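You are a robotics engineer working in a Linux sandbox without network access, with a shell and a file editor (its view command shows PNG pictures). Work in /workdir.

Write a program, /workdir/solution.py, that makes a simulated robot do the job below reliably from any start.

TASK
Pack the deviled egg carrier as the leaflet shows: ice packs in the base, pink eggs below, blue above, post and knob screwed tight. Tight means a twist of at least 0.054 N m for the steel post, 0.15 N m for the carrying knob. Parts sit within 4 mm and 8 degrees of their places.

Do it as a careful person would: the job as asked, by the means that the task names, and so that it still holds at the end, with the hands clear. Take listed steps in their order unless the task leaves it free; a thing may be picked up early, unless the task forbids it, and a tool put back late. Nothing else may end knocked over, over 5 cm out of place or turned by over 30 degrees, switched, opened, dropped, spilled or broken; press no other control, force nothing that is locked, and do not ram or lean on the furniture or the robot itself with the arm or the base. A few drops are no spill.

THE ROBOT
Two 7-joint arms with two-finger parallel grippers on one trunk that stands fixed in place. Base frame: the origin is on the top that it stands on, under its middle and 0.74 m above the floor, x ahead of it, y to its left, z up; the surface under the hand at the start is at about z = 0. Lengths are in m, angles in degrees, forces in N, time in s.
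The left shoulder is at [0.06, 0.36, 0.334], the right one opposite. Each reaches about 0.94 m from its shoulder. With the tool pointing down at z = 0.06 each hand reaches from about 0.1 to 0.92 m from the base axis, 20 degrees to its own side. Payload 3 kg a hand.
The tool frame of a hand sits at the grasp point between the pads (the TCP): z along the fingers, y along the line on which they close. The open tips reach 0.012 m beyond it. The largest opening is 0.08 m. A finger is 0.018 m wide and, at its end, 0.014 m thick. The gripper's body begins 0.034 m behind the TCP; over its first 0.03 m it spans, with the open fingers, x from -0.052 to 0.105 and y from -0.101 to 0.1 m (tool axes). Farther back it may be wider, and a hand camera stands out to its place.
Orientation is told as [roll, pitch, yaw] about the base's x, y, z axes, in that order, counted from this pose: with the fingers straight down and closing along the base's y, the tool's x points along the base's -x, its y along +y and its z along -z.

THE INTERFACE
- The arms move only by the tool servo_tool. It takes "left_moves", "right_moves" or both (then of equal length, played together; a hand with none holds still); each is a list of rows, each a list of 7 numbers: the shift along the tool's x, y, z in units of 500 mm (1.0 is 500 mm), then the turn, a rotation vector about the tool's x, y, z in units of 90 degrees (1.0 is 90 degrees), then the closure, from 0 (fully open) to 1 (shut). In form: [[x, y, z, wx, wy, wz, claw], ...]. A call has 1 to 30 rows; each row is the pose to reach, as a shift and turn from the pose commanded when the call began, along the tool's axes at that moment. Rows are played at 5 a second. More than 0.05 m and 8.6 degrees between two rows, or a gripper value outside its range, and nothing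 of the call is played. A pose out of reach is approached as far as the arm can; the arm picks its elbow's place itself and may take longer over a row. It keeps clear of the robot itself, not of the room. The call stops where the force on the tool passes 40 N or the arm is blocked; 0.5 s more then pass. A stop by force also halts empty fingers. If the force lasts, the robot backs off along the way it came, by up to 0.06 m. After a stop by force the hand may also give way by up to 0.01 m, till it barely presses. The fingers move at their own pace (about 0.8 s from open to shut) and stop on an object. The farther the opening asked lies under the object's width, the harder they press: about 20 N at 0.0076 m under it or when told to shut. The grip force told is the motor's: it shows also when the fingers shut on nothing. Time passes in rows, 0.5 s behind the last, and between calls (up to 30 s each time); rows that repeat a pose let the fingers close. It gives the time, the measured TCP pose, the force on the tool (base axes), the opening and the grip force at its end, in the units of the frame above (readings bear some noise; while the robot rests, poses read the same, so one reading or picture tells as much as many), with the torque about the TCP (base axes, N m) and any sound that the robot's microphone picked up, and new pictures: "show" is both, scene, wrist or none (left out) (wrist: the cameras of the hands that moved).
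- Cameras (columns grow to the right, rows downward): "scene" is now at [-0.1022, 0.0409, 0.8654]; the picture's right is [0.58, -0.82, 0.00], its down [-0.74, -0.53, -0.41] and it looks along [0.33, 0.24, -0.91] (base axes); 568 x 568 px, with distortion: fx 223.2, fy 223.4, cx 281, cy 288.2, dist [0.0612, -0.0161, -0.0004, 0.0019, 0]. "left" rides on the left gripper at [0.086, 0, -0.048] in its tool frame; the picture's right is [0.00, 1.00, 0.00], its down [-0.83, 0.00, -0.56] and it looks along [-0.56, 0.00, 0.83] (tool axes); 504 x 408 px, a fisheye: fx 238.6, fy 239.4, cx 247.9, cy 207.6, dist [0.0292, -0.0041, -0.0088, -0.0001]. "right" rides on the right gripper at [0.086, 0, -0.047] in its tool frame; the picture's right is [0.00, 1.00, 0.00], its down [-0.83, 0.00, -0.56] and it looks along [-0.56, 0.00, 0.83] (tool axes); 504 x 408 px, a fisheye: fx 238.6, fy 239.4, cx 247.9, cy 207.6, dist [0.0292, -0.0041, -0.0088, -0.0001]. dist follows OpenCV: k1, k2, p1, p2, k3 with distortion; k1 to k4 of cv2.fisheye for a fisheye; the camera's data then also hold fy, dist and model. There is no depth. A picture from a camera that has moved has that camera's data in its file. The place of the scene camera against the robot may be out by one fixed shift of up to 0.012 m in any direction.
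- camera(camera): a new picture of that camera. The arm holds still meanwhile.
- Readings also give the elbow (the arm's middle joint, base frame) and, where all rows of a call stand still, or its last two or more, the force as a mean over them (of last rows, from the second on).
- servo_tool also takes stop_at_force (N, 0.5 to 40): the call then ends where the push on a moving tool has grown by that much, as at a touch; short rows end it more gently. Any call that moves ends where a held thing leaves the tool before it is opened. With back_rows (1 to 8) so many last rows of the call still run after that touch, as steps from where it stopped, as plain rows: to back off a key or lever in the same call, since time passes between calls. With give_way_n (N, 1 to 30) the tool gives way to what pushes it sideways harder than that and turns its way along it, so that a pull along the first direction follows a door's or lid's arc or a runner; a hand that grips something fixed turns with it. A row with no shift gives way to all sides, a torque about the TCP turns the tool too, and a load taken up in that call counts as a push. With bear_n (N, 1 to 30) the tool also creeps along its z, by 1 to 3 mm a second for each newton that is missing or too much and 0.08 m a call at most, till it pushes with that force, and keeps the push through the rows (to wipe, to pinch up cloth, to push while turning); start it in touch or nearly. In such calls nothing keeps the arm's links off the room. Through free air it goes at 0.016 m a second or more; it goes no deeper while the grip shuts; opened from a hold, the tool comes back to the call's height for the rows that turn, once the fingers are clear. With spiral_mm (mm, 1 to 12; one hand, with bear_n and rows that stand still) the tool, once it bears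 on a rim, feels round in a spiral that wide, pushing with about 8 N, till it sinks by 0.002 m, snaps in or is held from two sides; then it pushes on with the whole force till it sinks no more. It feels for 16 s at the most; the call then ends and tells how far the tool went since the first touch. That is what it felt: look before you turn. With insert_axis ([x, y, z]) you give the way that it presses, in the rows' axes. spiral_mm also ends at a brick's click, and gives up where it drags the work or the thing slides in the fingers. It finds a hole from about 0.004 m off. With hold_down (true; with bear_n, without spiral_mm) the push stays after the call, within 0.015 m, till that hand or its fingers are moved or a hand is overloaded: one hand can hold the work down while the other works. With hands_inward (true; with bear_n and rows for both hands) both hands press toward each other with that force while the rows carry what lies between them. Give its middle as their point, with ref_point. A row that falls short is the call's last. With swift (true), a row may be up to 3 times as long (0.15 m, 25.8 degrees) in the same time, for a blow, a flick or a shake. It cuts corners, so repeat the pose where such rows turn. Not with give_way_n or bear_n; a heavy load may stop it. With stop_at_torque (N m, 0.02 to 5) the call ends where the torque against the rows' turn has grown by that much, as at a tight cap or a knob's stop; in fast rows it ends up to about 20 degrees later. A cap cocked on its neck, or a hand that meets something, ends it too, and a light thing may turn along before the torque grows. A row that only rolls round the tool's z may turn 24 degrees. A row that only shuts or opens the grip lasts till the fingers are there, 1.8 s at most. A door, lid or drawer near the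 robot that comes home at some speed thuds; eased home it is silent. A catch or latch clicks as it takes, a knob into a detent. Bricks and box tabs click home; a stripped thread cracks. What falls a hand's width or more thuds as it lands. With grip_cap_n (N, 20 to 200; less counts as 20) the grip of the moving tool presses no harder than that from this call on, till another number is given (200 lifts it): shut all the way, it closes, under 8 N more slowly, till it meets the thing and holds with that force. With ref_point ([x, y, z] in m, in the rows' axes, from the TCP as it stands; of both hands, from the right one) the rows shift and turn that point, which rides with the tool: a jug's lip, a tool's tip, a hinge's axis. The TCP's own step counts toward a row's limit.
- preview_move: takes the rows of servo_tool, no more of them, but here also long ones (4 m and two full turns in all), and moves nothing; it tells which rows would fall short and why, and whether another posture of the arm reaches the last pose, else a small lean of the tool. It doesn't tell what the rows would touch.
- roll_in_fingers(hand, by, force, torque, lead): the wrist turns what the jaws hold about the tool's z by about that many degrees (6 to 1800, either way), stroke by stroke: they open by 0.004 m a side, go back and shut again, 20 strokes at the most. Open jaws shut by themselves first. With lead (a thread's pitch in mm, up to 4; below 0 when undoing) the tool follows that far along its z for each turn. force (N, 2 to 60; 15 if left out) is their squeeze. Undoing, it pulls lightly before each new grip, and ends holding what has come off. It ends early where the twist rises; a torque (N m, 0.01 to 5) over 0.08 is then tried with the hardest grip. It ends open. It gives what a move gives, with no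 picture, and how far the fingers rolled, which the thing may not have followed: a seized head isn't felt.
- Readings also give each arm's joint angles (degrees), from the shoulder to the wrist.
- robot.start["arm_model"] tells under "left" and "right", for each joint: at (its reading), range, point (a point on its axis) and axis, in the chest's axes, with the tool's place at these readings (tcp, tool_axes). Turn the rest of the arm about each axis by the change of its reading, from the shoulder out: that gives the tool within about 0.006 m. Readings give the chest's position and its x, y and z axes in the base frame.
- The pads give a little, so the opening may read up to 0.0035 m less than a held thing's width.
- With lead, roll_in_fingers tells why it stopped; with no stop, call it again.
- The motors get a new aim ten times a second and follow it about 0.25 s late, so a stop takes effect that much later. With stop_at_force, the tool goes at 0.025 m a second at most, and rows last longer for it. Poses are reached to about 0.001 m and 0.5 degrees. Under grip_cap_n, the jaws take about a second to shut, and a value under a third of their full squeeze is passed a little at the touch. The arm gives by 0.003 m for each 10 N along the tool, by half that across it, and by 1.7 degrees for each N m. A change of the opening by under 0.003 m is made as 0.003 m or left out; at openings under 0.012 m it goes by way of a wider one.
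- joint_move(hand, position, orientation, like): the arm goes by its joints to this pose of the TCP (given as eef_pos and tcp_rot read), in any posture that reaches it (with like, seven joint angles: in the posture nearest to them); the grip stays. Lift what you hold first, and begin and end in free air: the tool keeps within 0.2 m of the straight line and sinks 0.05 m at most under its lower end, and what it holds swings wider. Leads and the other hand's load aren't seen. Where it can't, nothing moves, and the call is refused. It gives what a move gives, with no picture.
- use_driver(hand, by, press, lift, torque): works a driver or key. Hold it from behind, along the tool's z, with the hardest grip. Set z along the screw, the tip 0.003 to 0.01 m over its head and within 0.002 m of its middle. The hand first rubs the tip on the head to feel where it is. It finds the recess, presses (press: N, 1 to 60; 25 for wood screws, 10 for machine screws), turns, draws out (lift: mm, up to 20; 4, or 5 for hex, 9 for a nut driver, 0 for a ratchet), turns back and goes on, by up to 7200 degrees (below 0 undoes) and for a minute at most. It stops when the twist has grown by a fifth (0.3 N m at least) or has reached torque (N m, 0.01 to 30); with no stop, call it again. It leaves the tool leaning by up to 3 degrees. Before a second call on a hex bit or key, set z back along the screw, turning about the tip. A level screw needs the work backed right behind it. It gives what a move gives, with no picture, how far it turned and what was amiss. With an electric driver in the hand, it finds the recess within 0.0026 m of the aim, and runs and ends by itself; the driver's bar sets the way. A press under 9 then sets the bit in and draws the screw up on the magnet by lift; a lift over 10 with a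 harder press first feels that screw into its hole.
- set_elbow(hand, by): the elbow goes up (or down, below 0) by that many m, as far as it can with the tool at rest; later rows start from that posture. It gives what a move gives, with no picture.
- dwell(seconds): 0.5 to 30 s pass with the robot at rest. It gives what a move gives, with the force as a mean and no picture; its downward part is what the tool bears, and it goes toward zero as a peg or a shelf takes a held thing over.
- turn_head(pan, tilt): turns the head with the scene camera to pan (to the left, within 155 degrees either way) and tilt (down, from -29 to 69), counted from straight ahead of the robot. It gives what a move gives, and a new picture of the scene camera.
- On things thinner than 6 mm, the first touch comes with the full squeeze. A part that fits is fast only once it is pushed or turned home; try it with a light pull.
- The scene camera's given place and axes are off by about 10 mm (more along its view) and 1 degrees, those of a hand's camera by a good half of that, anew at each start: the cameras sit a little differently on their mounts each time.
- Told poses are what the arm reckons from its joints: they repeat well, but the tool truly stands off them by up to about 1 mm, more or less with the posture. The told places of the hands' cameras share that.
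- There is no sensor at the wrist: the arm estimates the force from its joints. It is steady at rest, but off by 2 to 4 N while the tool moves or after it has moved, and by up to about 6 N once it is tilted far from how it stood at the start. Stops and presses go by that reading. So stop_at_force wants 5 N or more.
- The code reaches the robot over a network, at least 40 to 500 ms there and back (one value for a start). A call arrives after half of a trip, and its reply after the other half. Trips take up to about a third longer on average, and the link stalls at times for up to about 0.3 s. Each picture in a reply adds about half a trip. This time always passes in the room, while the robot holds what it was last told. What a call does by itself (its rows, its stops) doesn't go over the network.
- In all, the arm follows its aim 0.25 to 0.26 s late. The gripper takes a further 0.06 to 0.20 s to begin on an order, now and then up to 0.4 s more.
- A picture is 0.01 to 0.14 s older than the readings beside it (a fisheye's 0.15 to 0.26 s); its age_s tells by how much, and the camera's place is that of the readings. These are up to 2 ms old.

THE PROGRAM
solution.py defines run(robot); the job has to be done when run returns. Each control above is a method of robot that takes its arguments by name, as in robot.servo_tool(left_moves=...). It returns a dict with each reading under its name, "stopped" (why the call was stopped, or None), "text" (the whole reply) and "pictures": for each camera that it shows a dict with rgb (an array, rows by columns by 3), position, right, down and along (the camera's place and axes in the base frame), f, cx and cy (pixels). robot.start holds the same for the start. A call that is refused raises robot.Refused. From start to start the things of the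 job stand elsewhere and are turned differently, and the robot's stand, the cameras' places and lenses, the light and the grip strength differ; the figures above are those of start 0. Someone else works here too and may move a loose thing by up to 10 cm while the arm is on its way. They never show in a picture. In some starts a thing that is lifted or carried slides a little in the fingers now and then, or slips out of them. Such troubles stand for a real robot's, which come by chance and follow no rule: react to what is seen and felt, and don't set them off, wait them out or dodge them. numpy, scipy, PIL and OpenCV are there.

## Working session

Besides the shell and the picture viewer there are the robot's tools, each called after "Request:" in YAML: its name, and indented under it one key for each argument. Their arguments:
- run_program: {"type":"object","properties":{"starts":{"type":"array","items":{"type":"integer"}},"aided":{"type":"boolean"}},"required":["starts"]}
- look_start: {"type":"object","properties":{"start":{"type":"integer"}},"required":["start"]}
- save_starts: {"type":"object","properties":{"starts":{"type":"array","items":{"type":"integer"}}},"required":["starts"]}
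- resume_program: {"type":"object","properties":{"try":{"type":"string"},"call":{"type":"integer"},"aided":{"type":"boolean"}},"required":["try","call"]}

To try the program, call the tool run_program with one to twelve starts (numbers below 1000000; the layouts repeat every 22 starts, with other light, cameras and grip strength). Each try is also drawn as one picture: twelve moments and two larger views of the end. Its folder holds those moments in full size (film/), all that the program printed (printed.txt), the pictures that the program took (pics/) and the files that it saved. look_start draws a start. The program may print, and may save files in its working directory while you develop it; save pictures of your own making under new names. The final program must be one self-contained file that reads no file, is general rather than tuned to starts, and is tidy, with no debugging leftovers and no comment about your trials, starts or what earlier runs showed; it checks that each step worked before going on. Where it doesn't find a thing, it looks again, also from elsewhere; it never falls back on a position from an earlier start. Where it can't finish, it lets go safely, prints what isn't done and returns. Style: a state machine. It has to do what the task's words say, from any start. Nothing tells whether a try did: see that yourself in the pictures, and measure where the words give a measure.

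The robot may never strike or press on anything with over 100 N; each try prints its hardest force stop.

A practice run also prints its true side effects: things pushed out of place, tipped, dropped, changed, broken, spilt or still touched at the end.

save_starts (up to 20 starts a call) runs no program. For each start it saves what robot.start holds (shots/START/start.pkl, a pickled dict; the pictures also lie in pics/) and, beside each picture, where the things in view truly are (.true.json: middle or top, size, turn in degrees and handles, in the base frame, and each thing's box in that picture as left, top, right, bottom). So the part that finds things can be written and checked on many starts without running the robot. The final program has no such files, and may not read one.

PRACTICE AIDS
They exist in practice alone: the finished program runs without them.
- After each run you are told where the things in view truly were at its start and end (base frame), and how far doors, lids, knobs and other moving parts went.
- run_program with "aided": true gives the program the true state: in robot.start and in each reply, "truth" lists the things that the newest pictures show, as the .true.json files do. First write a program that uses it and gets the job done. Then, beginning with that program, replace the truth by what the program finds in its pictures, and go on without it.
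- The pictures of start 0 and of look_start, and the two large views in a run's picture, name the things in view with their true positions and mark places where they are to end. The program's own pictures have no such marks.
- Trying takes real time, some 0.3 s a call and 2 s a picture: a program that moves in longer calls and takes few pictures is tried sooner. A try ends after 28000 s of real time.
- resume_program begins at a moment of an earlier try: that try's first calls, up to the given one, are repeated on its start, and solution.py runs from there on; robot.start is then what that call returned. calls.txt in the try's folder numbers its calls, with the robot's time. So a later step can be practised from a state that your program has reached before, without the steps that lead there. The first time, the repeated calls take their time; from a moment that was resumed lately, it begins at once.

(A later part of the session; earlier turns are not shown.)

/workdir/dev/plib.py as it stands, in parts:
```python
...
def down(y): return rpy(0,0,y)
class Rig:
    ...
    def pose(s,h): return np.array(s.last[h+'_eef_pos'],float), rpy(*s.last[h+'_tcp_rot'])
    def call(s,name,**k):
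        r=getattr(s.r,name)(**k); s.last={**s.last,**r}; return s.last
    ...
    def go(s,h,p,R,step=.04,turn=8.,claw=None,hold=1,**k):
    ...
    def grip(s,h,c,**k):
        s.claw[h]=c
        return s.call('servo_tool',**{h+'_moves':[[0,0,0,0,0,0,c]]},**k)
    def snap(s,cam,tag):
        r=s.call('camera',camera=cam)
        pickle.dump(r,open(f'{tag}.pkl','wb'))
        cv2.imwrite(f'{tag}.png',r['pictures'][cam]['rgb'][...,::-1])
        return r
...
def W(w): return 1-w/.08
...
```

View /workdir/v/a.png

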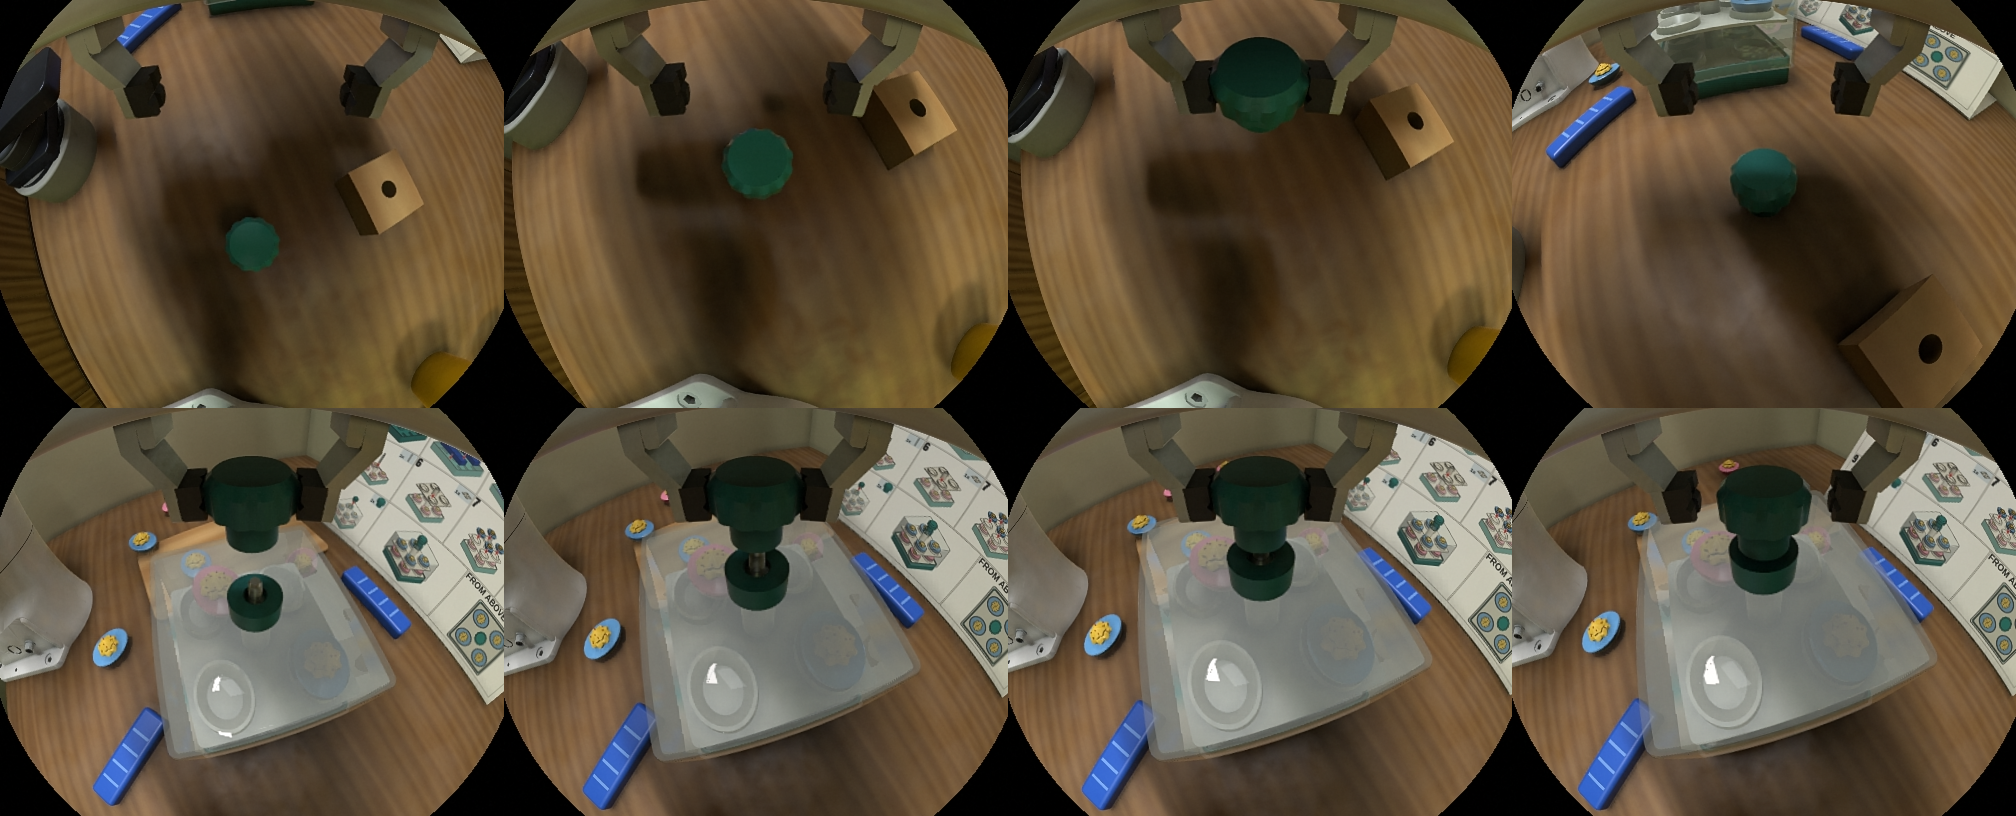

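Request:
resume_program:
  try: "017_start7"
  call: 137
  aided: true

```text
start 7: the program ran to its end; ended at 572 s after 10 calls; force stops 0; side effects: pressed on wallx- with the arm or base; picture: runs/018_start7/film.png
truly, at the start (base frame, m): carrier base middle [0.297, 0.145, 0.017], turned -90.0 degrees; ice pack middle [0.136, 0.121, 0.01], turned 32.0 degrees; ice pack middle [0.475, 0.148, 0.01], turned -88.0 degrees; egg tray middle [0.27, -0.036, 0.021], turned -86.0 degrees; pink deviled egg middle [0.411, 0.097, 0.016], turned 150.0 degrees; pink deviled egg middle [0.418, 0.242, 0.019], turned 6.0 degrees; pink deviled egg middle [0.311, 0.497, 0.016], turned -133.0 degrees; pink deviled egg middle [0.423, 0.519, 0.016], turned -119.0 degrees; egg tray middle [0.434, -0.041, 0.021], turned -83.0 degrees; blue deviled egg middle [0.153, 0.248, 0.016], turned 28.0 degrees; blue deviled egg middle [0.293, 0.307, 0.026], turned -98.0 degrees; blue deviled egg middle [0.414, 0.383, 0.026], turned 115.0 degrees; blue deviled egg middle [0.235, 0.401, 0.026], turned -61.0 degrees; clear cover middle [0.403, -0.255, 0.054], turned -176.0 degrees; steel post middle [0.263, -0.17, 0.066], turned -89.0 degrees; carrying knob middle [0.154, -0.162, 0.017], turned 121.0 degrees
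truly, at the end (base frame, m): carrier base middle [0.297, 0.151, 0.017], turned -105.0 degrees; ice pack middle [0.136, 0.121, 0.01], turned 32.0 degrees; ice pack middle [0.475, 0.148, 0.01], turned -88.0 degrees; egg tray middle [0.297, 0.151, 0.049], turned -105.0 degrees; pink deviled egg middle [0.289, 0.195, 0.095], turned 85.0 degrees; pink deviled egg middle [0.418, 0.242, 0.019], turned 6.0 degrees; pink deviled egg middle [0.311, 0.497, 0.016], turned -133.0 degrees; pink deviled egg middle [0.423, 0.519, 0.016], turned -119.0 degrees; egg tray middle [0.297, 0.151, 0.091], turned -104.0 degrees; blue deviled egg middle [0.153, 0.248, 0.016], turned 28.0 degrees; blue deviled egg middle [0.293, 0.307, 0.026], turned -98.0 degrees; blue deviled egg middle [0.323, 0.103, 0.088], turned 69.0 degrees; blue deviled egg middle [0.235, 0.401, 0.026], turned -61.0 degrees; clear cover middle [0.297, 0.151, 0.077], turned -105.0 degrees; steel post middle [0.297, 0.151, 0.082], turned -78.0 degrees; carrying knob middle [0.297, 0.151, 0.147], turned -31.0 degrees
roll 485.5 [0.2964, 0.1521, 0.1623] [-1.5, -0.7, 59.4] F [-0.2, -1.2, -2.9] M [0.2, -0.11, 0.14] w 0.0567 0.1 ['fingers rolled: 360.0', 'strokes: 4']
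   T carrying knob [0.297, 0.152, 0.149] 117.0 0 [0.133, 0.166]
   T carrier base [0.297, 0.152, 0.017] -103.0 0 [0.0, 0.034]
roll 517.7 [0.2961, 0.1514, 0.1605] [-1.6, -0.5, 59.3] F [0.4, -0.3, -2.0] M [0.17, -0.08, 0.21] w 0.0567 0.1 ['fingers rolled: 360.0', 'strokes: 4']
   T carrying knob [0.297, 0.152, 0.148] 117.0 0 [0.131, 0.164]
   T carrier base [0.297, 0.152, 0.017] -103.0 0 [0.0, 0.034]
roll 544.9 [0.2959, 0.1511, 0.16] [0.0, 1.3, 159.4] F [-0.1, -0.3, -2.1] M [0.05, -0.06, 0.29] w 0.0561 0.0 ['fingers rolled: 119.0', 'strokes: 4', 'stopped: the twist at the wrist rose to the torque asked for']
   T carrying knob [0.297, 0.151, 0.147] -23.0 0 [0.131, 0.164]
   T carrier base [0.297, 0.151, 0.017] -105.0 0 [0.0, 0.034]
roll 558.0 [0.2958, 0.1512, 0.1598] [0.0, 1.3, 156.7] F [-1.1, -0.5, 0.4] M [0.19, 0.05, 0.29] w 0.0571 0.0 ['fingers rolled: 2.0', 'strokes: 2', 'stopped: the twist at the wrist rose to the torque asked for']
   T carrying knob [0.297, 0.151, 0.147] -27.0 0 [0.131, 0.164]
   T carrier base [0.297, 0.151, 0.017] -105.0 0 [0.0, 0.034]
roll 571.3 [0.2958, 0.1513, 0.1595] [0.0, 1.3, 154.2] F [-1.1, -2.8, -2.4] M [0.68, -0.11, -0.01] w 0.0571 0.1 ['fingers rolled: 1.0', 'strokes: 2', 'stopped: the twist at the wrist rose to the torque asked for']
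   T carrying knob [0.297, 0.151, 0.147] -31.0 0 [0.131, 0.164]
   T carrier base [0.297, 0.151, 0.017] -105.0 0 [0.0, 0.034]
```

```bash
cd /workdir; tail -2 runs/018_start7/calls.txt; cat >> dev/plib.py <<'EOF'
def st(g,h,tag=''):
    l=g.last; print(tag,l['time'],l[h+'_eef_pos'],l[h+'_tcp_rot'],'F',l[h+'_ft_force'],'M',l[h+'_moment'],'w',l[h+'_gripper_width'],l[h+'_grip_force'],[x[:110] for x in l['text'].split('\n') if not x.startswith(('left_','right_','chest','head','time','left joints','right joints','taken','hardest','stops so'))])
def yaws(r): print('   yaws',[(t['name'][-4:],t['yaw'],t['foot_top_z'][0]) for t in r['truth'] if any(k in t['name'] for k in('knob','base','post'))])
EOF
cat > dev/p14.py <<'EOF'
def run(robot):
    g=Rig(robot); h='right'
    g.call('dwell',seconds=.5); p,R=g.pose(h); y=g.last[h+'_tcp_rot'][2]
    g.go(h,[.297,.151,.158],down(y)); g.grip(h,1); st(g,h,'grip')
    for k in range(10):
        g.call('servo_tool',right_moves=[[0,0,0,0,0,4/90,1]]*3); st(g,h,'turn')
        if k%3==0: yaws(g.snap(h,'x'))
    g.call('servo_tool',right_moves=[[0,0,0,0,0,0,1]]*8,bear_n=25); st(g,h,'bear')
    for k in range(12):
        g.call('servo_tool',right_moves=[[0,0,0,0,0,5/90,1]]*3,bear_n=25); st(g,h,'turn')
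        if k%3==2: yaws(g.snap(h,'x'))
EOF
cat dev/plib.py dev/kin_part.py dev/p14.py > solution.py
```

```text
146 571.3 s roll_in_fingers
147 571.6 s camera
```

Request:
resume_program:
  try: "018_start7"
  call: 146
  aided: true

```text
start 7: the program ran to its end; ended at 612 s after 34 calls; force stops 0; side effects: dc knob is still touched; pressed on wallx- with the arm or base; picture: runs/019_start7/film.png
truly, at the start (base frame, m): carrier base middle [0.297, 0.145, 0.017], turned -90.0 degrees; ice pack middle [0.136, 0.121, 0.01], turned 32.0 degrees; ice pack middle [0.475, 0.148, 0.01], turned -88.0 degrees; egg tray middle [0.27, -0.036, 0.021], turned -86.0 degrees; pink deviled egg middle [0.411, 0.097, 0.016], turned 150.0 degrees; pink deviled egg middle [0.418, 0.242, 0.019], turned 6.0 degrees; pink deviled egg middle [0.311, 0.497, 0.016], turned -133.0 degrees; pink deviled egg middle [0.423, 0.519, 0.016], turned -119.0 degrees; egg tray middle [0.434, -0.041, 0.021], turned -83.0 degrees; blue deviled egg middle [0.153, 0.248, 0.016], turned 28.0 degrees; blue deviled egg middle [0.293, 0.307, 0.026], turned -98.0 degrees; blue deviled egg middle [0.414, 0.383, 0.026], turned 115.0 degrees; blue deviled egg middle [0.235, 0.401, 0.026], turned -61.0 degrees; clear cover middle [0.403, -0.255, 0.054], turned -176.0 degrees; steel post middle [0.263, -0.17, 0.066], turned -89.0 degrees; carrying knob middle [0.154, -0.162, 0.017], turned 121.0 degrees
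truly, at the end (base frame, m): carrier base middle [0.297, 0.152, 0.017], turned -115.0 degrees; ice pack middle [0.136, 0.121, 0.01], turned 32.0 degrees; ice pack middle [0.475, 0.148, 0.01], turned -88.0 degrees; egg tray middle [0.297, 0.152, 0.049], turned -115.0 degrees; pink deviled egg middle [0.297, 0.197, 0.095], turned 75.0 degrees; pink deviled egg middle [0.418, 0.242, 0.019], turned 6.0 degrees; pink deviled egg middle [0.311, 0.497, 0.016], turned -133.0 degrees; pink deviled egg middle [0.423, 0.519, 0.016], turned -119.0 degrees; egg tray middle [0.297, 0.152, 0.091], turned -114.0 degrees; blue deviled egg middle [0.153, 0.248, 0.016], turned 28.0 degrees; blue deviled egg middle [0.293, 0.307, 0.026], turned -98.0 degrees; blue deviled egg middle [0.314, 0.1, 0.088], turned 59.0 degrees; blue deviled egg middle [0.235, 0.401, 0.026], turned -61.0 degrees; clear cover middle [0.297, 0.152, 0.077], turned -116.0 degrees; carrying knob middle [0.297, 0.152, 0.147], turned -105.0 degrees; serving board middle [0.352, 0.33, 0.005], turned -90.0 degrees
0.131)]
turn 583.6 [0.2969, 0.1508, 0.1581] [0.1, 0.2, 134.8] F [-1.0, 0.9, -2.4] M [0.03, 0.03, 0.33] w 0.0367 31.9 []
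turn 585.0 [0.2969, 0.1508, 0.1581] [0.1, 0.2, 130.7] F [0.7, 1.0, -2.2] M [-0.05, 0.17, 0.36] w 0.0367 32.5 []
turn 586.4 [0.2968, 0.1508, 0.1581] [0.1, 0.2, 126.8] F [-1.3, -1.2, -3.4] M [0.09, -0.12, 0.57] w 0.0367 31.7 []
   yaws [('base', -105.0, 0.0), ('knob', -58.0, 0.131)]
turn 588.2 [0.2969, 0.1507, 0.1581] [0.1, 0.1, 122.5] F [0.0, 0.0, -4.2] M [-0.01, 0.11, 0.26] w 0.0367 32.4 []
turn 589.6 [0.2966, 0.1509, 0.1581] [0.1, 0.1, 118.7] F [-0.9, -0.3, -3.2] M [0.31, 0.03, 0.25] w 0.0367 31.5 []
turn 591.0 [0.2967, 0.1508, 0.1581] [0.1, 0.1, 114.7] F [0.7, 0.0, -3.1] M [0.12, 0.04, 0.33] w 0.0367 32.2 []
   yaws [('base', -114.0, 0.0), ('knob', -70.0, 0.131)]
bear 593.8 [0.2968, 0.1512, 0.158] [0.1, 0.1, 114.5] F [-4.3, -11.2, 25.7] M [-0.02, 0.23, 0.2] w 0.0367 31.9 []
turn 595.2 [0.2966, 0.1515, 0.1571] [-0.3, 0.0, 110.2] F [-4.4, -8.8, 25.1] M [0.08, 0.15, 0.64] w 0.037 32.3 []
turn 596.5 [0.2966, 0.1521, 0.1556] [-0.3, -0.2, 104.8] F [-3.2, -9.7, 22.8] M [0.18, 0.07, 0.33] w 0.037 32.3 []
turn 598.0 [0.2968, 0.1525, 0.154] [-0.4, -0.3, 99.8] F [-6.3, -7.3, 25.6] M [0.33, -0.11, 0.42] w 0.0367 32.2 []
   yaws [('base', -114.0, 0.0), ('knob', -72.0, 0.131)]
turn 599.8 [0.2968, 0.1532, 0.1539] [-0.8, -0.3, 95.4] F [-5.6, -8.7, 27.1] M [0.33, -0.27, 0.61] w 0.0367 31.3 []
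turn 601.2 [0.2969, 0.1532, 0.1535] [-0.4, -0.3, 90.2] F [-3.7, -6.1, 23.6] M [0.22, 0.13, 0.6] w 0.0367 31.5 []
turn 602.5 [0.2971, 0.1535, 0.1531] [-0.3, -0.3, 85.3] F [-2.7, -5.2, 24.1] M [0.15, 0.08, 0.65] w 0.0367 31.3 []
   yaws [('base', -115.0, 0.0), ('knob', -82.0, 0.131)]
turn 604.4 [0.2973, 0.1535, 0.1529] [-0.3, -0.4, 80.3] F [-3.9, -5.1, 24.2] M [0.1, -0.07, 0.65] w 0.0367 32.4 []
turn 605.8 [0.2974, 0.1536, 0.1528] [-0.2, -0.5, 75.5] F [-4.4, -6.8, 25.4] M [0.3, -0.31, 0.63] w 0.0367 32.4 []
turn 607.1 [0.2976, 0.1536, 0.1526] [-0.2, -0.5, 70.3] F [-5.1, -6.8, 23.1] M [0.28, -0.33, 0.53] w 0.0367 32.2 []
   yaws [('base', -115.0, 0.0), ('knob', -96.0, 0.131)]
turn 608.9 [0.2976, 0.1534, 0.1523] [-0.2, -0.5, 65.4] F [-3.0, -4.3, 25.3] M [0.14, -0.18, 0.73] w 0.0367 32.3 []
turn 610.3 [0.2978, 0.1535, 0.1518] [-0.1, -0.7, 60.6] F [-1.1, -1.6, 22.0] M [0.15, -0.04, 0.82] w 0.037 32.1 []
turn 611.7 [0.2983, 0.1534, 0.151] [-0.1, -0.6, 55.2] F [-0.1, -1.8, 24.6] M [0.11, 0.06, 0.61] w 0.0372 31.9 []
   yaws [('base', -115.0, 0.0), ('knob', -105.0, 0.131)]
```

```bash
cd /workdir; head -12 runs/019_start7/printed.txt | cut -c1-200
```

```text
grip 575.8 [0.2969, 0.1508, 0.1581] [0.1, 0.2, 154.2] F [-1.6, -2.4, -1.8] M [0.27, -0.2, 0.17] w 0.0367 32.0 []
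turn 577.2 [0.2969, 0.1508, 0.1581] [0.1, 0.2, 150.9] F [-1.6, -1.4, -0.9] M [0.2, -0.19, 0.36] w 0.0367 32.0 []
   yaws [('base', -105.0, 0.0), ('knob', -34.0, 0.131)]
turn 579.0 [0.2969, 0.1508, 0.1581] [0.1, 0.2, 146.7] F [-1.1, -1.8, -1.0] M [0.19, -0.26, 0.4] w 0.0367 32.7 []
turn 580.4 [0.2969, 0.1508, 0.1581] [0.1, 0.2, 142.7] F [-1.9, -1.7, -1.1] M [0.24, -0.21, 0.26] w 0.0367 31.9 []
turn 581.8 [0.2969, 0.1508, 0.1581] [0.1, 0.2, 138.7] F [0.0, -0.3, -1.1] M [0.11, 0.14, 0.3] w 0.0367 31.8 []
   yaws [('base', -105.0, 0.0), ('knob', -46.0, 0.131)]
turn 583.6 [0.2969, 0.1508, 0.1581] [0.1, 0.2, 134.8] F [-1.0, 0.9, -2.4] M [0.03, 0.03, 0.33] w 0.0367 31.9 []
turn 585.0 [0.2969, 0.1508, 0.1581] [0.1, 0.2, 130.7] F [0.7, 1.0, -2.2] M [-0.05, 0.17, 0.36] w 0.0367 32.5 []
turn 586.4 [0.2968, 0.1508, 0.1581] [0.1, 0.2, 126.8] F [-1.3, -1.2, -3.4] M [0.09, -0.12, 0.57] w 0.0367 31.7 []
   yaws [('base', -105.0, 0.0), ('knob', -58.0, 0.131)]
turn 588.2 [0.2969, 0.1507, 0.1581] [0.1, 0.1, 122.5] F [0.0, 0.0, -4.2] M [-0.01, 0.11, 0.26] w 0.0367 32.4 []
```

```bash
cd /workdir; tail -11 runs/018_start7/calls.txt; cat > dev/p14.py <<'EOF'
def run(robot):
    g=Rig(robot); h='right'
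    g.call('dwell',seconds=.5); p,R=g.pose(h); y=g.last[h+'_tcp_rot'][2]
    g.go(h,[.297,.152,.158],down(y+100))
    def mz(n=6):
        return np.mean([g.call('dwell',seconds=.5)[h+'_moment'][2] for _ in range(n)])
    g.call('servo_tool',right_moves=[[0,0,0,0,0,8/90,g.claw[h]]]*2); print('free',mz())
    print([g.call('dwell',seconds=2)[h+'_moment'][2] for _ in range(4)]); print(g.last['text'])
    g.grip(h,1); st(g,h,'grip')
    for k in range(24):
        g.call('servo_tool',right_moves=[[0,0,0,0,0,(20 if k<4 else 8)/90,1]]*2); m=mz(); r=robot.camera(camera='right')
        print(g.last[h+'_tcp_rot'][2],round(m,3),[(t['name'][-4:],t['yaw']) for t in r['truth'] if any(k in t['name'] for k in('knob','base','post'))])
EOF
cat dev/plib.py dev/kin_part.py dev/p14.py > solution.py
```

```text
137 454.6 s roll_in_fingers
138 485.5 s roll_in_fingers
139 485.9 s camera
140 517.7 s roll_in_fingers
141 517.9 s camera
142 544.9 s roll_in_fingers
143 545.1 s camera
144 558.0 s roll_in_fingers
145 558.3 s camera
146 571.3 s roll_in_fingers
147 571.6 s camera
```

Request:
resume_program:
  try: "018_start7"
  call: 140
  aided: true

```text
start 7: the program ran to its end; ended at 769 s after 206 calls; force stops 0; side effects: dc knob is still touched; pressed on wallx- with the arm or base; picture: runs/020_start7/film.png
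truly, at the start (base frame, m): carrier base middle [0.297, 0.145, 0.017], turned -90.0 degrees; ice pack middle [0.136, 0.121, 0.01], turned 32.0 degrees; ice pack middle [0.475, 0.148, 0.01], turned -88.0 degrees; egg tray middle [0.27, -0.036, 0.021], turned -86.0 degrees; pink deviled egg middle [0.411, 0.097, 0.016], turned 150.0 degrees; pink deviled egg middle [0.418, 0.242, 0.019], turned 6.0 degrees; pink deviled egg middle [0.311, 0.497, 0.016], turned -133.0 degrees; pink deviled egg middle [0.423, 0.519, 0.016], turned -119.0 degrees; egg tray middle [0.434, -0.041, 0.021], turned -83.0 degrees; blue deviled egg middle [0.153, 0.248, 0.016], turned 28.0 degrees; blue deviled egg middle [0.293, 0.307, 0.026], turned -98.0 degrees; blue deviled egg middle [0.414, 0.383, 0.026], turned 115.0 degrees; blue deviled egg middle [0.235, 0.401, 0.026], turned -61.0 degrees; clear cover middle [0.403, -0.255, 0.054], turned -176.0 degrees; steel post middle [0.263, -0.17, 0.066], turned -89.0 degrees; carrying knob middle [0.154, -0.162, 0.017], turned 121.0 degrees
truly, at the end (base frame, m): carrier base middle [0.298, 0.151, 0.017], turned 164.0 degrees; ice pack middle [0.136, 0.121, 0.01], turned 32.0 degrees; ice pack middle [0.475, 0.148, 0.01], turned -88.0 degrees; egg tray middle [0.297, 0.151, 0.049], turned 163.0 degrees; pink deviled egg middle [0.342, 0.158, 0.096], turned -7.0 degrees; pink deviled egg middle [0.418, 0.242, 0.019], turned 6.0 degrees; pink deviled egg middle [0.311, 0.497, 0.016], turned -133.0 degrees; pink deviled egg middle [0.423, 0.519, 0.016], turned -119.0 degrees; egg tray middle [0.297, 0.151, 0.091], turned 164.0 degrees; blue deviled egg middle [0.153, 0.248, 0.016], turned 28.0 degrees; blue deviled egg middle [0.293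, 0.307, 0.026], turned -98.0 degrees; blue deviled egg middle [0.249, 0.127, 0.089], turned -22.0 degrees; blue deviled egg middle [0.235, 0.401, 0.026], turned -61.0 degrees; clear cover middle [0.298, 0.151, 0.077], turned 163.0 degrees; carrying knob middle [0.297, 0.151, 0.148], turned -123.0 degrees; serving board middle [0.352, 0.33, 0.005], turned -90.0 degrees
free 0.11499999999999999
[0.12, 0.12, 0.12, 0.12]
time: 542.5
left_eef_pos: [0.4201, 0.3998, 0.2999]
left_tcp_rot: [0.0, 0.0, 0.2]
left_ft_force: [1.1, 0.2, -0.7]
left_mean force: [1.07, 0.28, -0.74]
left_moment: [-0.11, 0.01, 0.01]
left_gripper_width: 0.0498
left_grip_force: 0.0
left_joint angles: [-6.2, -31.1, -0.1, 154.1, -0.1, 57.0, -6.0]
left_elbow: [-0.0321, 0.35, 0.6469]
right_eef_pos: [0.2969, 0.1516, 0.1579]
right_tcp_rot: [0.0, -0.3, 151.4]
right_ft_force: [-0.3, 0.5, 0.2]
right_mean force: [-0.45, 0.52, 0.27]
right_moment: [0.08, -0.01, 0.12]
right_gripper_width: 0.0567
right_grip_force: 0.0
right_joint angles: [24.9, 22.2, 40.5, 123.6, -21.4, 41.2, -71.7]
right_elbow: [0.1979, -0.237, 0.603]
chest position: [0.0002, 0.0002, 0.334]
chest axes: [[1.0, 0.0, 0.0], [0.0, 1.0, 0.0], [0.0, 0.0, 1.0]]
head pan, tilt: [8.0, 65.7]
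hardest press of base, trunk or arm so far: 192 N
stops so far: 5, the hardest at 40 N
grip 544.3 [0.2971, 0.1518, 0.1579] [0.1, -0.3, 151.4] F [-0.1, 0.8, 0.3] M [0.05, 0.01, 0.08] w 0.0365 32.0 []
131.8 0.178 [('base', -103.0), ('knob', 97.0)]
111.8 0.222 [('base', -103.0), ('knob', 77.0)]
91.7 0.153 [('base', -103.0), ('knob', 57.0)]
71.6 0.1 [('base', -103.0), ('knob', 37.0)]
63.6 0.145 [('base', -103.0), ('knob', 29.0)]
55.7 0.138 [('base', -103.0), ('knob', 21.0)]
47.8 0.087 [('base', -103.0), ('knob', 13.0)]
39.5 0.162 [('base', -103.0), ('knob', 5.0)]
31.7 0.275 [('base', -103.0), ('knob', -3.0)]
23.7 0.183 [('base', -103.0), ('knob', -11.0)]
15.4 0.192 [('base', -104.0), ('knob', -19.0)]
7.7 0.157 [('base', -112.0), ('knob', -27.0)]
-0.3 0.17 [('base', -118.0), ('knob', -35.0)]
-8.6 0.023 [('base', -125.0), ('knob', -43.0)]
-16.5 0.037 [('base', -133.0), ('knob', -51.0)]
-24.4 0.123 [('base', -140.0), ('knob', -59.0)]
-32.4 0.182 [('base', -148.0), ('knob', -67.0)]
-40.4 0.122 [('base', -156.0), ('knob', -75.0)]
-48.5 0.107 [('base', -164.0), ('knob', -83.0)]
-56.3 0.225 [('base', -170.0), ('knob', -91.0)]
-64.5 0.117 [('base', -176.0), ('knob', -99.0)]
-72.2 0.12 [('base', 178.0), ('knob', -107.0)]
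-80.5 0.073 [('base', 170.0), ('knob', -115.0)]
-88.4 0.105 [('base', 164.0), ('knob', -123.0)]
```

```bash
cd /workdir; cat > dev/p14.py <<'EOF'
def run(robot):
    g=Rig(robot); h='right'
    g.call('dwell',seconds=.5); p,R=g.pose(h); y=g.last[h+'_tcp_rot'][2]
    g.go(h,[.297,.152,.159],down(y+100))
    g.grip(h,1)
    g.call('servo_tool',right_moves=[[0,0,0,0,0,k*20/90,1] for k in (1,2,3,4,5)])
    g.call('servo_tool',right_moves=[[0,0,0,0,0,0,1]]*8,bear_n=12); st(g,h,'bear')
    for k in range(50):
        g.call('servo_tool',right_moves=[[0,0,0,0,0,4/90,1]]*2,bear_n=12); l=g.call('dwell',seconds=1.5); s=''
        if k%3==0: r=robot.camera(camera='right'); s=[(t['name'][-4:],t['yaw']) for t in r['truth'] if any(k in t['name'] for k in('knob','base','post'))]
        print(l[h+'_tcp_rot'][2],l[h+'_eef_pos'][2],l[h+'_ft_force'][2],l[h+'_moment'][2],s,[x for x in l['text'].split('\n') if 'sound' in x or 'crack' in x] or '')
EOF
cat dev/plib.py dev/kin_part.py dev/p14.py > solution.py
```

```text
(no output)
```

Request:
resume_program:
  try: "018_start7"
  call: 140
  aided: true

```text
start 7: the program ran to its end; ended at 708 s after 122 calls; force stops 0; side effects: dc knob is still touched; pressed on wallx- with the arm or base; picture: runs/021_start7/film.png
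truly, at the start (base frame, m): carrier base middle [0.297, 0.145, 0.017], turned -90.0 degrees; ice pack middle [0.136, 0.121, 0.01], turned 32.0 degrees; ice pack middle [0.475, 0.148, 0.01], turned -88.0 degrees; egg tray middle [0.27, -0.036, 0.021], turned -86.0 degrees; pink deviled egg middle [0.411, 0.097, 0.016], turned 150.0 degrees; pink deviled egg middle [0.418, 0.242, 0.019], turned 6.0 degrees; pink deviled egg middle [0.311, 0.497, 0.016], turned -133.0 degrees; pink deviled egg middle [0.423, 0.519, 0.016], turned -119.0 degrees; egg tray middle [0.434, -0.041, 0.021], turned -83.0 degrees; blue deviled egg middle [0.153, 0.248, 0.016], turned 28.0 degrees; blue deviled egg middle [0.293, 0.307, 0.026], turned -98.0 degrees; blue deviled egg middle [0.414, 0.383, 0.026], turned 115.0 degrees; blue deviled egg middle [0.235, 0.401, 0.026], turned -61.0 degrees; clear cover middle [0.403, -0.255, 0.054], turned -176.0 degrees; steel post middle [0.263, -0.17, 0.066], turned -89.0 degrees; carrying knob middle [0.154, -0.162, 0.017], turned 121.0 degrees
truly, at the end (base frame, m): carrier base middle [0.298, 0.153, 0.017], turned -108.0 degrees; ice pack middle [0.136, 0.121, 0.01], turned 32.0 degrees; ice pack middle [0.475, 0.148, 0.01], turned -88.0 degrees; egg tray middle [0.298, 0.153, 0.049], turned -108.0 degrees; pink deviled egg middle [0.291, 0.198, 0.095], turned 82.0 degrees; pink deviled egg middle [0.418, 0.242, 0.019], turned 6.0 degrees; pink deviled egg middle [0.311, 0.497, 0.016], turned -133.0 degrees; pink deviled egg middle [0.423, 0.519, 0.016], turned -119.0 degrees; egg tray middle [0.298, 0.153, 0.091], turned -107.0 degrees; blue deviled egg middle [0.153, 0.248, 0.016], turned 28.0 degrees; blue deviled egg middle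 [0.293, 0.307, 0.026], turned -98.0 degrees; blue deviled egg middle [0.321, 0.104, 0.088], turned 67.0 degrees; blue deviled egg middle [0.235, 0.401, 0.026], turned -61.0 degrees; clear cover middle [0.298, 0.153, 0.077], turned -108.0 degrees; carrying knob middle [0.298, 0.153, 0.147], turned -118.0 degrees; serving board middle [0.352, 0.33, 0.005], turned -90.0 degrees
bear 528.6 [0.2969, 0.1522, 0.1588] [0.0, -0.2, 59.5] F [-3.4, -3.1, 10.5] M [0.15, 0.11, 0.08] w 0.037 32.1 []
55.7 0.1588 13.4 0.42 [('base', -103.0), ('knob', 13.0)] 
51.7 0.1587 12.5 0.26  
47.7 0.1587 10.7 0.35  
43.5 0.1587 12.1 0.24 [('base', -103.0), ('knob', 1.0)] 
39.6 0.1587 12.5 0.26  
35.7 0.1587 13.2 0.21  
31.7 0.1587 11.6 0.24 [('base', -103.0), ('knob', -11.0)] 
27.7 0.1586 13.6 0.22  
23.9 0.1586 10.9 0.15  
19.9 0.1586 10.6 0.4 [('base', -104.0), ('knob', -23.0)] 
16.0 0.1586 9.7 0.39  
11.9 0.1586 11.2 0.33  
7.7 0.1586 12.5 0.32 [('base', -104.0), ('knob', -35.0)] 
3.8 0.1585 13.6 0.31  
-0.2 0.1585 12.8 0.26  
-4.2 0.1585 10.6 0.1 [('base', -104.0), ('knob', -46.0)] 
-8.1 0.1586 11.3 0.21  
-11.9 0.1585 11.3 0.55  
-16.0 0.1585 11.4 0.42 [('base', -104.0), ('knob', -58.0)] 
-20.0 0.1585 11.1 0.54  
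-24.0 0.1582 10.8 0.36  
-27.8 0.1577 12.0 0.37 [('base', -104.0), ('knob', -64.0)] 
-31.9 0.1574 10.9 0.41  
-35.9 0.1573 11.1 0.39  
-40.0 0.157 12.9 0.27 [('base', -104.0), ('knob', -73.0)] 
-44.1 0.1569 10.8 0.45  
-47.8 0.1569 10.5 0.29  
-51.9 0.1567 12.8 0.37 [('base', -104.0), ('knob', -84.0)] 
-55.8 0.1566 13.4 0.53  
-59.8 0.1566 11.1 0.41  
-63.8 0.1565 12.3 0.35 [('base', -105.0), ('knob', -95.0)] 
-67.7 0.1565 13.0 0.35  
-71.8 0.1566 12.6 0.43  
-75.9 0.1563 9.8 0.44 [('base', -106.0), ('knob', -106.0)] 
-79.7 0.1562 10.5 0.51  
-83.7 0.1561 10.4 0.37  
-87.8 0.156 9.9 0.48 [('base', -107.0), ('knob', -117.0)] 
-89.3 0.1559 10.4 0.41  
-89.6 0.1559 10.4 0.27  
-89.7 0.1559 10.3 0.24 [('base', -107.0), ('knob', -118.0)] 
-89.7 0.1559 10.3 0.21  
-89.8 0.1559 10.3 0.21  
-89.8 0.1558 10.3 0.19 [('base', -107.0), ('knob', -118.0)] 
-89.8 0.1558 10.2 0.18  
-89.8 0.1558 10.1 0.17  
-89.9 0.1558 10.1 0.15 [('base', -107.0), ('knob', -118.0)] 
-89.9 0.1558 10.2 0.16  
-89.9 0.1558 9.9 0.15  
-89.9 0.1558 10.1 0.14 [('base', -108.0), ('knob', -118.0)] 
-89.9 0.1558 10.0 0.15
```

```bash
cd /workdir; tail -3 runs/021_start7/calls.txt; cat > dev/p14.py <<'EOF'
def run(robot):
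    g=Rig(robot); h='right'
    g.call('dwell',seconds=.5); g.grip(h,W(.055))
    for s in range(4):
        g.go(h,[.298,.153,.16],down(g.last[h+'_tcp_rot'][2]+70)); g.go(h,[.298,.153,.158],down(100))
        g.go(h,[.298,.153,.2],down(100));yaws(robot.camera(camera='right')); yaws(robot.camera(camera='scene'));g.go(h,[.298,.153,.158],down(100))
        g.grip(h,1)
        g.call('servo_tool',right_moves=[[0,0,0,0,0,0,1]]*8,bear_n=12)
        for k in range(3):
            m=[]
            for j in range(8):
                l=g.call('servo_tool',right_moves=[[0,0,0,0,0,5/90,1]]*4,bear_n=12); m.append(l[h+'_moment'][2])
                s=[x for x in l['text'].split('\n') if not x.startswith(('left_','right_','chest','head','time','taken','hardest','stops so'))]
                if s: print(s)
            print(l[h+'_tcp_rot'][2],l[h+'_eef_pos'][2],round(np.mean(m),3)); yaws(robot.camera(camera='right'))
        g.grip(h,W(.055))
EOF
cat dev/plib.py dev/kin_part.py dev/p14.py > solution.py
```

```text
260 704.7 s camera
261 705.8 s servo_tool
262 708.1 s dwell
```

Request:
resume_program:
  try: "021_start7"
  call: 232
  aided: true

```text
start 7: the program ran to its end; ended at 883 s after 146 calls; force stops 1, the hardest at 40 N; side effects: pressed on wallx- with the arm or base; picture: runs/022_start7/film.png
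truly, at the start (base frame, m): carrier base middle [0.297, 0.145, 0.017], turned -90.0 degrees; ice pack middle [0.136, 0.121, 0.01], turned 32.0 degrees; ice pack middle [0.475, 0.148, 0.01], turned -88.0 degrees; egg tray middle [0.27, -0.036, 0.021], turned -86.0 degrees; pink deviled egg middle [0.411, 0.097, 0.016], turned 150.0 degrees; pink deviled egg middle [0.418, 0.242, 0.019], turned 6.0 degrees; pink deviled egg middle [0.311, 0.497, 0.016], turned -133.0 degrees; pink deviled egg middle [0.423, 0.519, 0.016], turned -119.0 degrees; egg tray middle [0.434, -0.041, 0.021], turned -83.0 degrees; blue deviled egg middle [0.153, 0.248, 0.016], turned 28.0 degrees; blue deviled egg middle [0.293, 0.307, 0.026], turned -98.0 degrees; blue deviled egg middle [0.414, 0.383, 0.026], turned 115.0 degrees; blue deviled egg middle [0.235, 0.401, 0.026], turned -61.0 degrees; clear cover middle [0.403, -0.255, 0.054], turned -176.0 degrees; steel post middle [0.263, -0.17, 0.066], turned -89.0 degrees; carrying knob middle [0.154, -0.162, 0.017], turned 121.0 degrees
truly, at the end (base frame, m): carrier base middle [0.307, 0.16, 0.017], turned -148.0 degrees; ice pack middle [0.136, 0.121, 0.01], turned 32.0 degrees; ice pack middle [0.475, 0.148, 0.01], turned -88.0 degrees; egg tray middle [0.307, 0.16, 0.049], turned -149.0 degrees; pink deviled egg middle [0.32, 0.211, 0.088], turned 26.0 degrees; pink deviled egg middle [0.417, 0.243, 0.018], turned 6.0 degrees; pink deviled egg middle [0.311, 0.497, 0.016], turned -133.0 degrees; pink deviled egg middle [0.423, 0.519, 0.016], turned -119.0 degrees; egg tray middle [0.307, 0.16, 0.091], turned -148.0 degrees; blue deviled egg middle [0.153, 0.248, 0.016], turned 28.0 degrees; blue deviled egg middle [0.294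, 0.31, 0.026], turned -98.0 degrees; blue deviled egg middle [0.293, 0.109, 0.088], turned 30.0 degrees; blue deviled egg middle [0.237, 0.405, 0.026], turned -62.0 degrees; clear cover middle [0.307, 0.161, 0.077], turned -149.0 degrees; carrying knob middle [0.307, 0.16, 0.147], turned 177.0 degrees; serving board middle [0.353, 0.333, 0.005], turned -91.0 degrees
ol's z of: [80.0, -290.0]"]
["right joints allow a turn about the tool's z of: [70.0, -290.0]"]
["right joints allow a turn about the tool's z of: [70.0, -300.0]"]
-18.5 0.1479 0.71
   yaws [('base', -153.0, 0.0), ('knob', 172.0, 0.131)]
short right [0.298, 0.153, 0.16] [ 0.    -0.004 -0.007]
   yaws [('base', -149.0, 0.0), ('knob', 176.0, 0.131)]
   yaws [('base', -149.0, 0.0), ('knob', 176.0, 0.131)]
STOP stopped in row 3 (right hand): the force on the tool passed its limit at 40 N (the readings are from after the stop); the commanded pose is now the measured one
short right [0.298, 0.153, 0.158] [-0.001  0.001  0.015]
["right joints allow a turn about the tool's z of: [180.0, -180.0]"]
["right joints allow a turn about the tool's z of: [170.0, -190.0]"]
["right joints allow a turn about the tool's z of: [170.0, -190.0]"]
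["right joints allow a turn about the tool's z of: [160.0, -200.0]"]
["right joints allow a turn about the tool's z of: [160.0, -200.0]"]
["right joints allow a turn about the tool's z of: [150.0, -210.0]"]
["right joints allow a turn about the tool's z of: [150.0, -210.0]"]
["right joints allow a turn about the tool's z of: [140.0, -220.0]"]
60.5 0.1757 0.156
   yaws [('base', -148.0, 0.0), ('knob', 177.0, 0.131)]
["right joints allow a turn about the tool's z of: [140.0, -220.0]"]
["right joints allow a turn about the tool's z of: [130.0, -230.0]"]
["right joints allow a turn about the tool's z of: [130.0, -230.0]"]
["right joints allow a turn about the tool's z of: [120.0, -240.0]"]
["right joints allow a turn about the tool's z of: [120.0, -240.0]"]
["right joints allow a turn about the tool's z of: [110.0, -250.0]"]
["right joints allow a turn about the tool's z of: [110.0, -250.0]"]
["right joints allow a turn about the tool's z of: [100.0, -260.0]"]
20.2 0.1757 0.245
   yaws [('base', -148.0, 0.0), ('knob', 177.0, 0.131)]
["right joints allow a turn about the tool's z of: [100.0, -260.0]"]
["right joints allow a turn about the tool's z of: [90.0, -270.0]"]
["right joints allow a turn about the tool's z of: [90.0, -270.0]"]
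["right joints allow a turn about the tool's z of: [80.0, -280.0]"]
["right joints allow a turn about the tool's z of: [80.0, -280.0]"]
["right joints allow a turn about the tool's z of: [70.0, -290.0]"]
["right joints allow a turn about the tool's z of: [70.0, -290.0]"]
["right joints allow a turn about the tool's z of: [60.0, -300.0]"]
-19.8 0.1756 0.28
   yaws [('base', -148.0, 0.0), ('knob', 177.0, 0.131)]
```

```bash
cd /workdir; grep -v "joints allow" runs/022_start7/printed.txt | cut -c1-220; grep -i -c "crack\|sound" runs/022_start7/printed.txt; ls runs | tail -3
```

```text
short right [0.298, 0.153, 0.16] [-0.001 -0.001 -0.005]
   yaws [('base', -107.0, 0.0), ('knob', -117.0, 0.131)]
   yaws [('base', -107.0, 0.0), ('knob', -117.0, 0.131)]
61.0 0.1546 0.631
   yaws [('base', -111.0, 0.0), ('knob', -128.0, 0.131)]
20.9 0.153 0.656
   yaws [('base', -111.0, 0.0), ('knob', -144.0, 0.131)]
-19.6 0.149 0.644
   yaws [('base', -112.0, 0.0), ('knob', -146.0, 0.131)]
short right [0.298, 0.153, 0.16] [-0.002  0.    -0.005]
   yaws [('base', -112.0, 0.0), ('knob', -146.0, 0.131)]
   yaws [('base', -112.0, 0.0), ('knob', -146.0, 0.131)]
61.3 0.1542 0.622
   yaws [('base', -114.0, 0.0), ('knob', -149.0, 0.131)]
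20.7 0.1503 0.666
   yaws [('base', -116.0, 0.0), ('knob', -151.0, 0.131)]
-18.6 0.1466 0.69
   yaws [('base', -122.0, 0.0), ('knob', -157.0, 0.131)]
short right [0.298, 0.153, 0.16] [ 0.    -0.001 -0.006]
   yaws [('base', -122.0, 0.0), ('knob', -157.0, 0.131)]
   yaws [('base', -122.0, 0.0), ('knob', -157.0, 0.131)]
61.7 0.1537 0.652
   yaws [('base', -137.0, 0.0), ('knob', -172.0, 0.131)]
21.3 0.1505 0.78
   yaws [('base', -146.0, 0.0), ('knob', 179.0, 0.131)]
-18.5 0.1479 0.71
   yaws [('base', -153.0, 0.0), ('knob', 172.0, 0.131)]
short right [0.298, 0.153, 0.16] [ 0.    -0.004 -0.007]
   yaws [('base', -149.0, 0.0), ('knob', 176.0, 0.131)]
   yaws [('base', -149.0, 0.0), ('knob', 176.0, 0.131)]
STOP stopped in row 3 (right hand): the force on the tool passed its limit at 40 N (the readings are from after the stop); the commanded pose is now the measured one
short right [0.298, 0.153, 0.158] [-0.001  0.001  0.015]
60.5 0.1757 0.156
   yaws [('base', -148.0, 0.0), ('knob', 177.0, 0.131)]
20.2 0.1757 0.245
   yaws [('base', -148.0, 0.0), ('knob', 177.0, 0.131)]
-19.8 0.1756 0.28
   yaws [('base', -148.0, 0.0), ('knob', 177.0, 0.131)]
0
020_start7
021_start7
022_start7
```

```bash
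cd /workdir; sed -i "s/'hardest','stops so'))/'hardest','stops so','right joints','left joints'))/" dev/plib.py; cat > dev/p15.py <<'EOF'
def run(robot):
    g=Rig(robot); h='left'
    g.call('dwell',seconds=.5); y=g.last[h+'_tcp_rot'][2]
    g.go(h,[.296,.1525,.119],down(10),claw=W(.02))
    m=[g.call('servo_tool',left_moves=[[0,0,0,0,0,2/90,g.claw[h]]]*4)[h+'_moment'][2] for j in range(6)]; print('free',np.mean(m))
    g.grip(h,1)
    g.call('servo_tool',left_moves=[[0,0,0,0,0,0,1]]*8,bear_n=7); st(g,h,'bear')
    for k in range(6):
        m=[]
        for j in range(5):
            l=g.call('servo_tool',left_moves=[[0,0,0,0,0,6/90,1]]*4); m.append(l[h+'_moment'][2])
            s=[x for x in l['text'].split('\n') if not x.startswith(('left_','right_','chest','head','time','taken','hardest','stops so','left joints'))]
            if s: print(s)
        print(l[h+'_tcp_rot'][2],l[h+'_eef_pos'][2],l[h+'_ft_force'][2],round(np.mean(m),3)); yaws(robot.camera(camera='left'))
EOF
cat dev/plib.py dev/kin_part.py dev/p15.py > solution.py
```

```text
(no output)
```

Request:
resume_program:
  try: "014_start7"
  call: 45
  aided: true

```text
start 7: the program ran to its end; ended at 269 s after 46 calls; force stops 0; side effects: dc post is still touched; picture: runs/023_start7/film.png
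truly, at the start (base frame, m): carrier base middle [0.297, 0.145, 0.017], turned -90.0 degrees; ice pack middle [0.136, 0.121, 0.01], turned 32.0 degrees; ice pack middle [0.475, 0.148, 0.01], turned -88.0 degrees; egg tray middle [0.27, -0.036, 0.021], turned -86.0 degrees; pink deviled egg middle [0.411, 0.097, 0.016], turned 150.0 degrees; pink deviled egg middle [0.418, 0.242, 0.019], turned 6.0 degrees; pink deviled egg middle [0.311, 0.497, 0.016], turned -133.0 degrees; pink deviled egg middle [0.423, 0.519, 0.016], turned -119.0 degrees; egg tray middle [0.434, -0.041, 0.021], turned -83.0 degrees; blue deviled egg middle [0.153, 0.248, 0.016], turned 28.0 degrees; blue deviled egg middle [0.293, 0.307, 0.026], turned -98.0 degrees; blue deviled egg middle [0.414, 0.383, 0.026], turned 115.0 degrees; blue deviled egg middle [0.235, 0.401, 0.026], turned -61.0 degrees; clear cover middle [0.403, -0.255, 0.054], turned -176.0 degrees; steel post middle [0.263, -0.17, 0.066], turned -89.0 degrees; carrying knob middle [0.154, -0.162, 0.017], turned 121.0 degrees
truly, at the end (base frame, m): carrier base middle [0.296, 0.152, 0.017], turned -106.0 degrees; ice pack middle [0.136, 0.121, 0.01], turned 32.0 degrees; ice pack middle [0.475, 0.148, 0.01], turned -88.0 degrees; egg tray middle [0.297, 0.152, 0.049], turned -106.0 degrees; pink deviled egg middle [0.411, 0.097, 0.016], turned 150.0 degrees; pink deviled egg middle [0.418, 0.242, 0.019], turned 6.0 degrees; pink deviled egg middle [0.311, 0.497, 0.016], turned -133.0 degrees; egg tray middle [0.434, -0.041, 0.021], turned -83.0 degrees; blue deviled egg middle [0.153, 0.248, 0.016], turned 28.0 degrees; blue deviled egg middle [0.293, 0.307, 0.026], turned -98.0 degrees; blue deviled egg middle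 [0.414, 0.383, 0.026], turned 115.0 degrees; blue deviled egg middle [0.235, 0.401, 0.026], turned -61.0 degrees; clear cover middle [0.403, -0.255, 0.054], turned -176.0 degrees; steel post middle [0.296, 0.152, 0.082], turned -79.0 degrees; carrying knob middle [0.154, -0.162, 0.017], turned 121.0 degrees; serving board middle [0.352, 0.33, 0.005], turned -90.0 degrees
free -0.07833333333333332
bear 218.4 [0.2956, 0.1527, 0.1188] [0.1, 0.2, -2.0] F [-2.9, 2.7, 5.3] M [-0.16, -0.38, -0.02] w 0.0113 31.8 []
-31.7 0.1189 7.3 0.042
   yaws [('base', -103.0, 0.0), ('post', -76.0, 0.02), ('knob', 121.0, 0.0)]
-61.9 0.1187 6.2 0.028
   yaws [('base', -103.0, 0.0), ('post', -77.0, 0.02), ('knob', 121.0, 0.0)]
-91.9 0.1186 6.1 0.006
   yaws [('base', -103.0, 0.0), ('post', -77.0, 0.02), ('knob', 121.0, 0.0)]
-121.9 0.1183 6.0 0.0
   yaws [('base', -103.0, 0.0), ('post', -77.0, 0.02), ('knob', 121.0, 0.0)]
-151.9 0.1181 4.2 0.054
   yaws [('base', -104.0, 0.0), ('post', -78.0, 0.02), ('knob', 121.0, 0.0)]
177.9 0.118 3.8 0.066
   yaws [('base', -106.0, 0.0), ('post', -79.0, 0.02), ('knob', 121.0, 0.0)]
```

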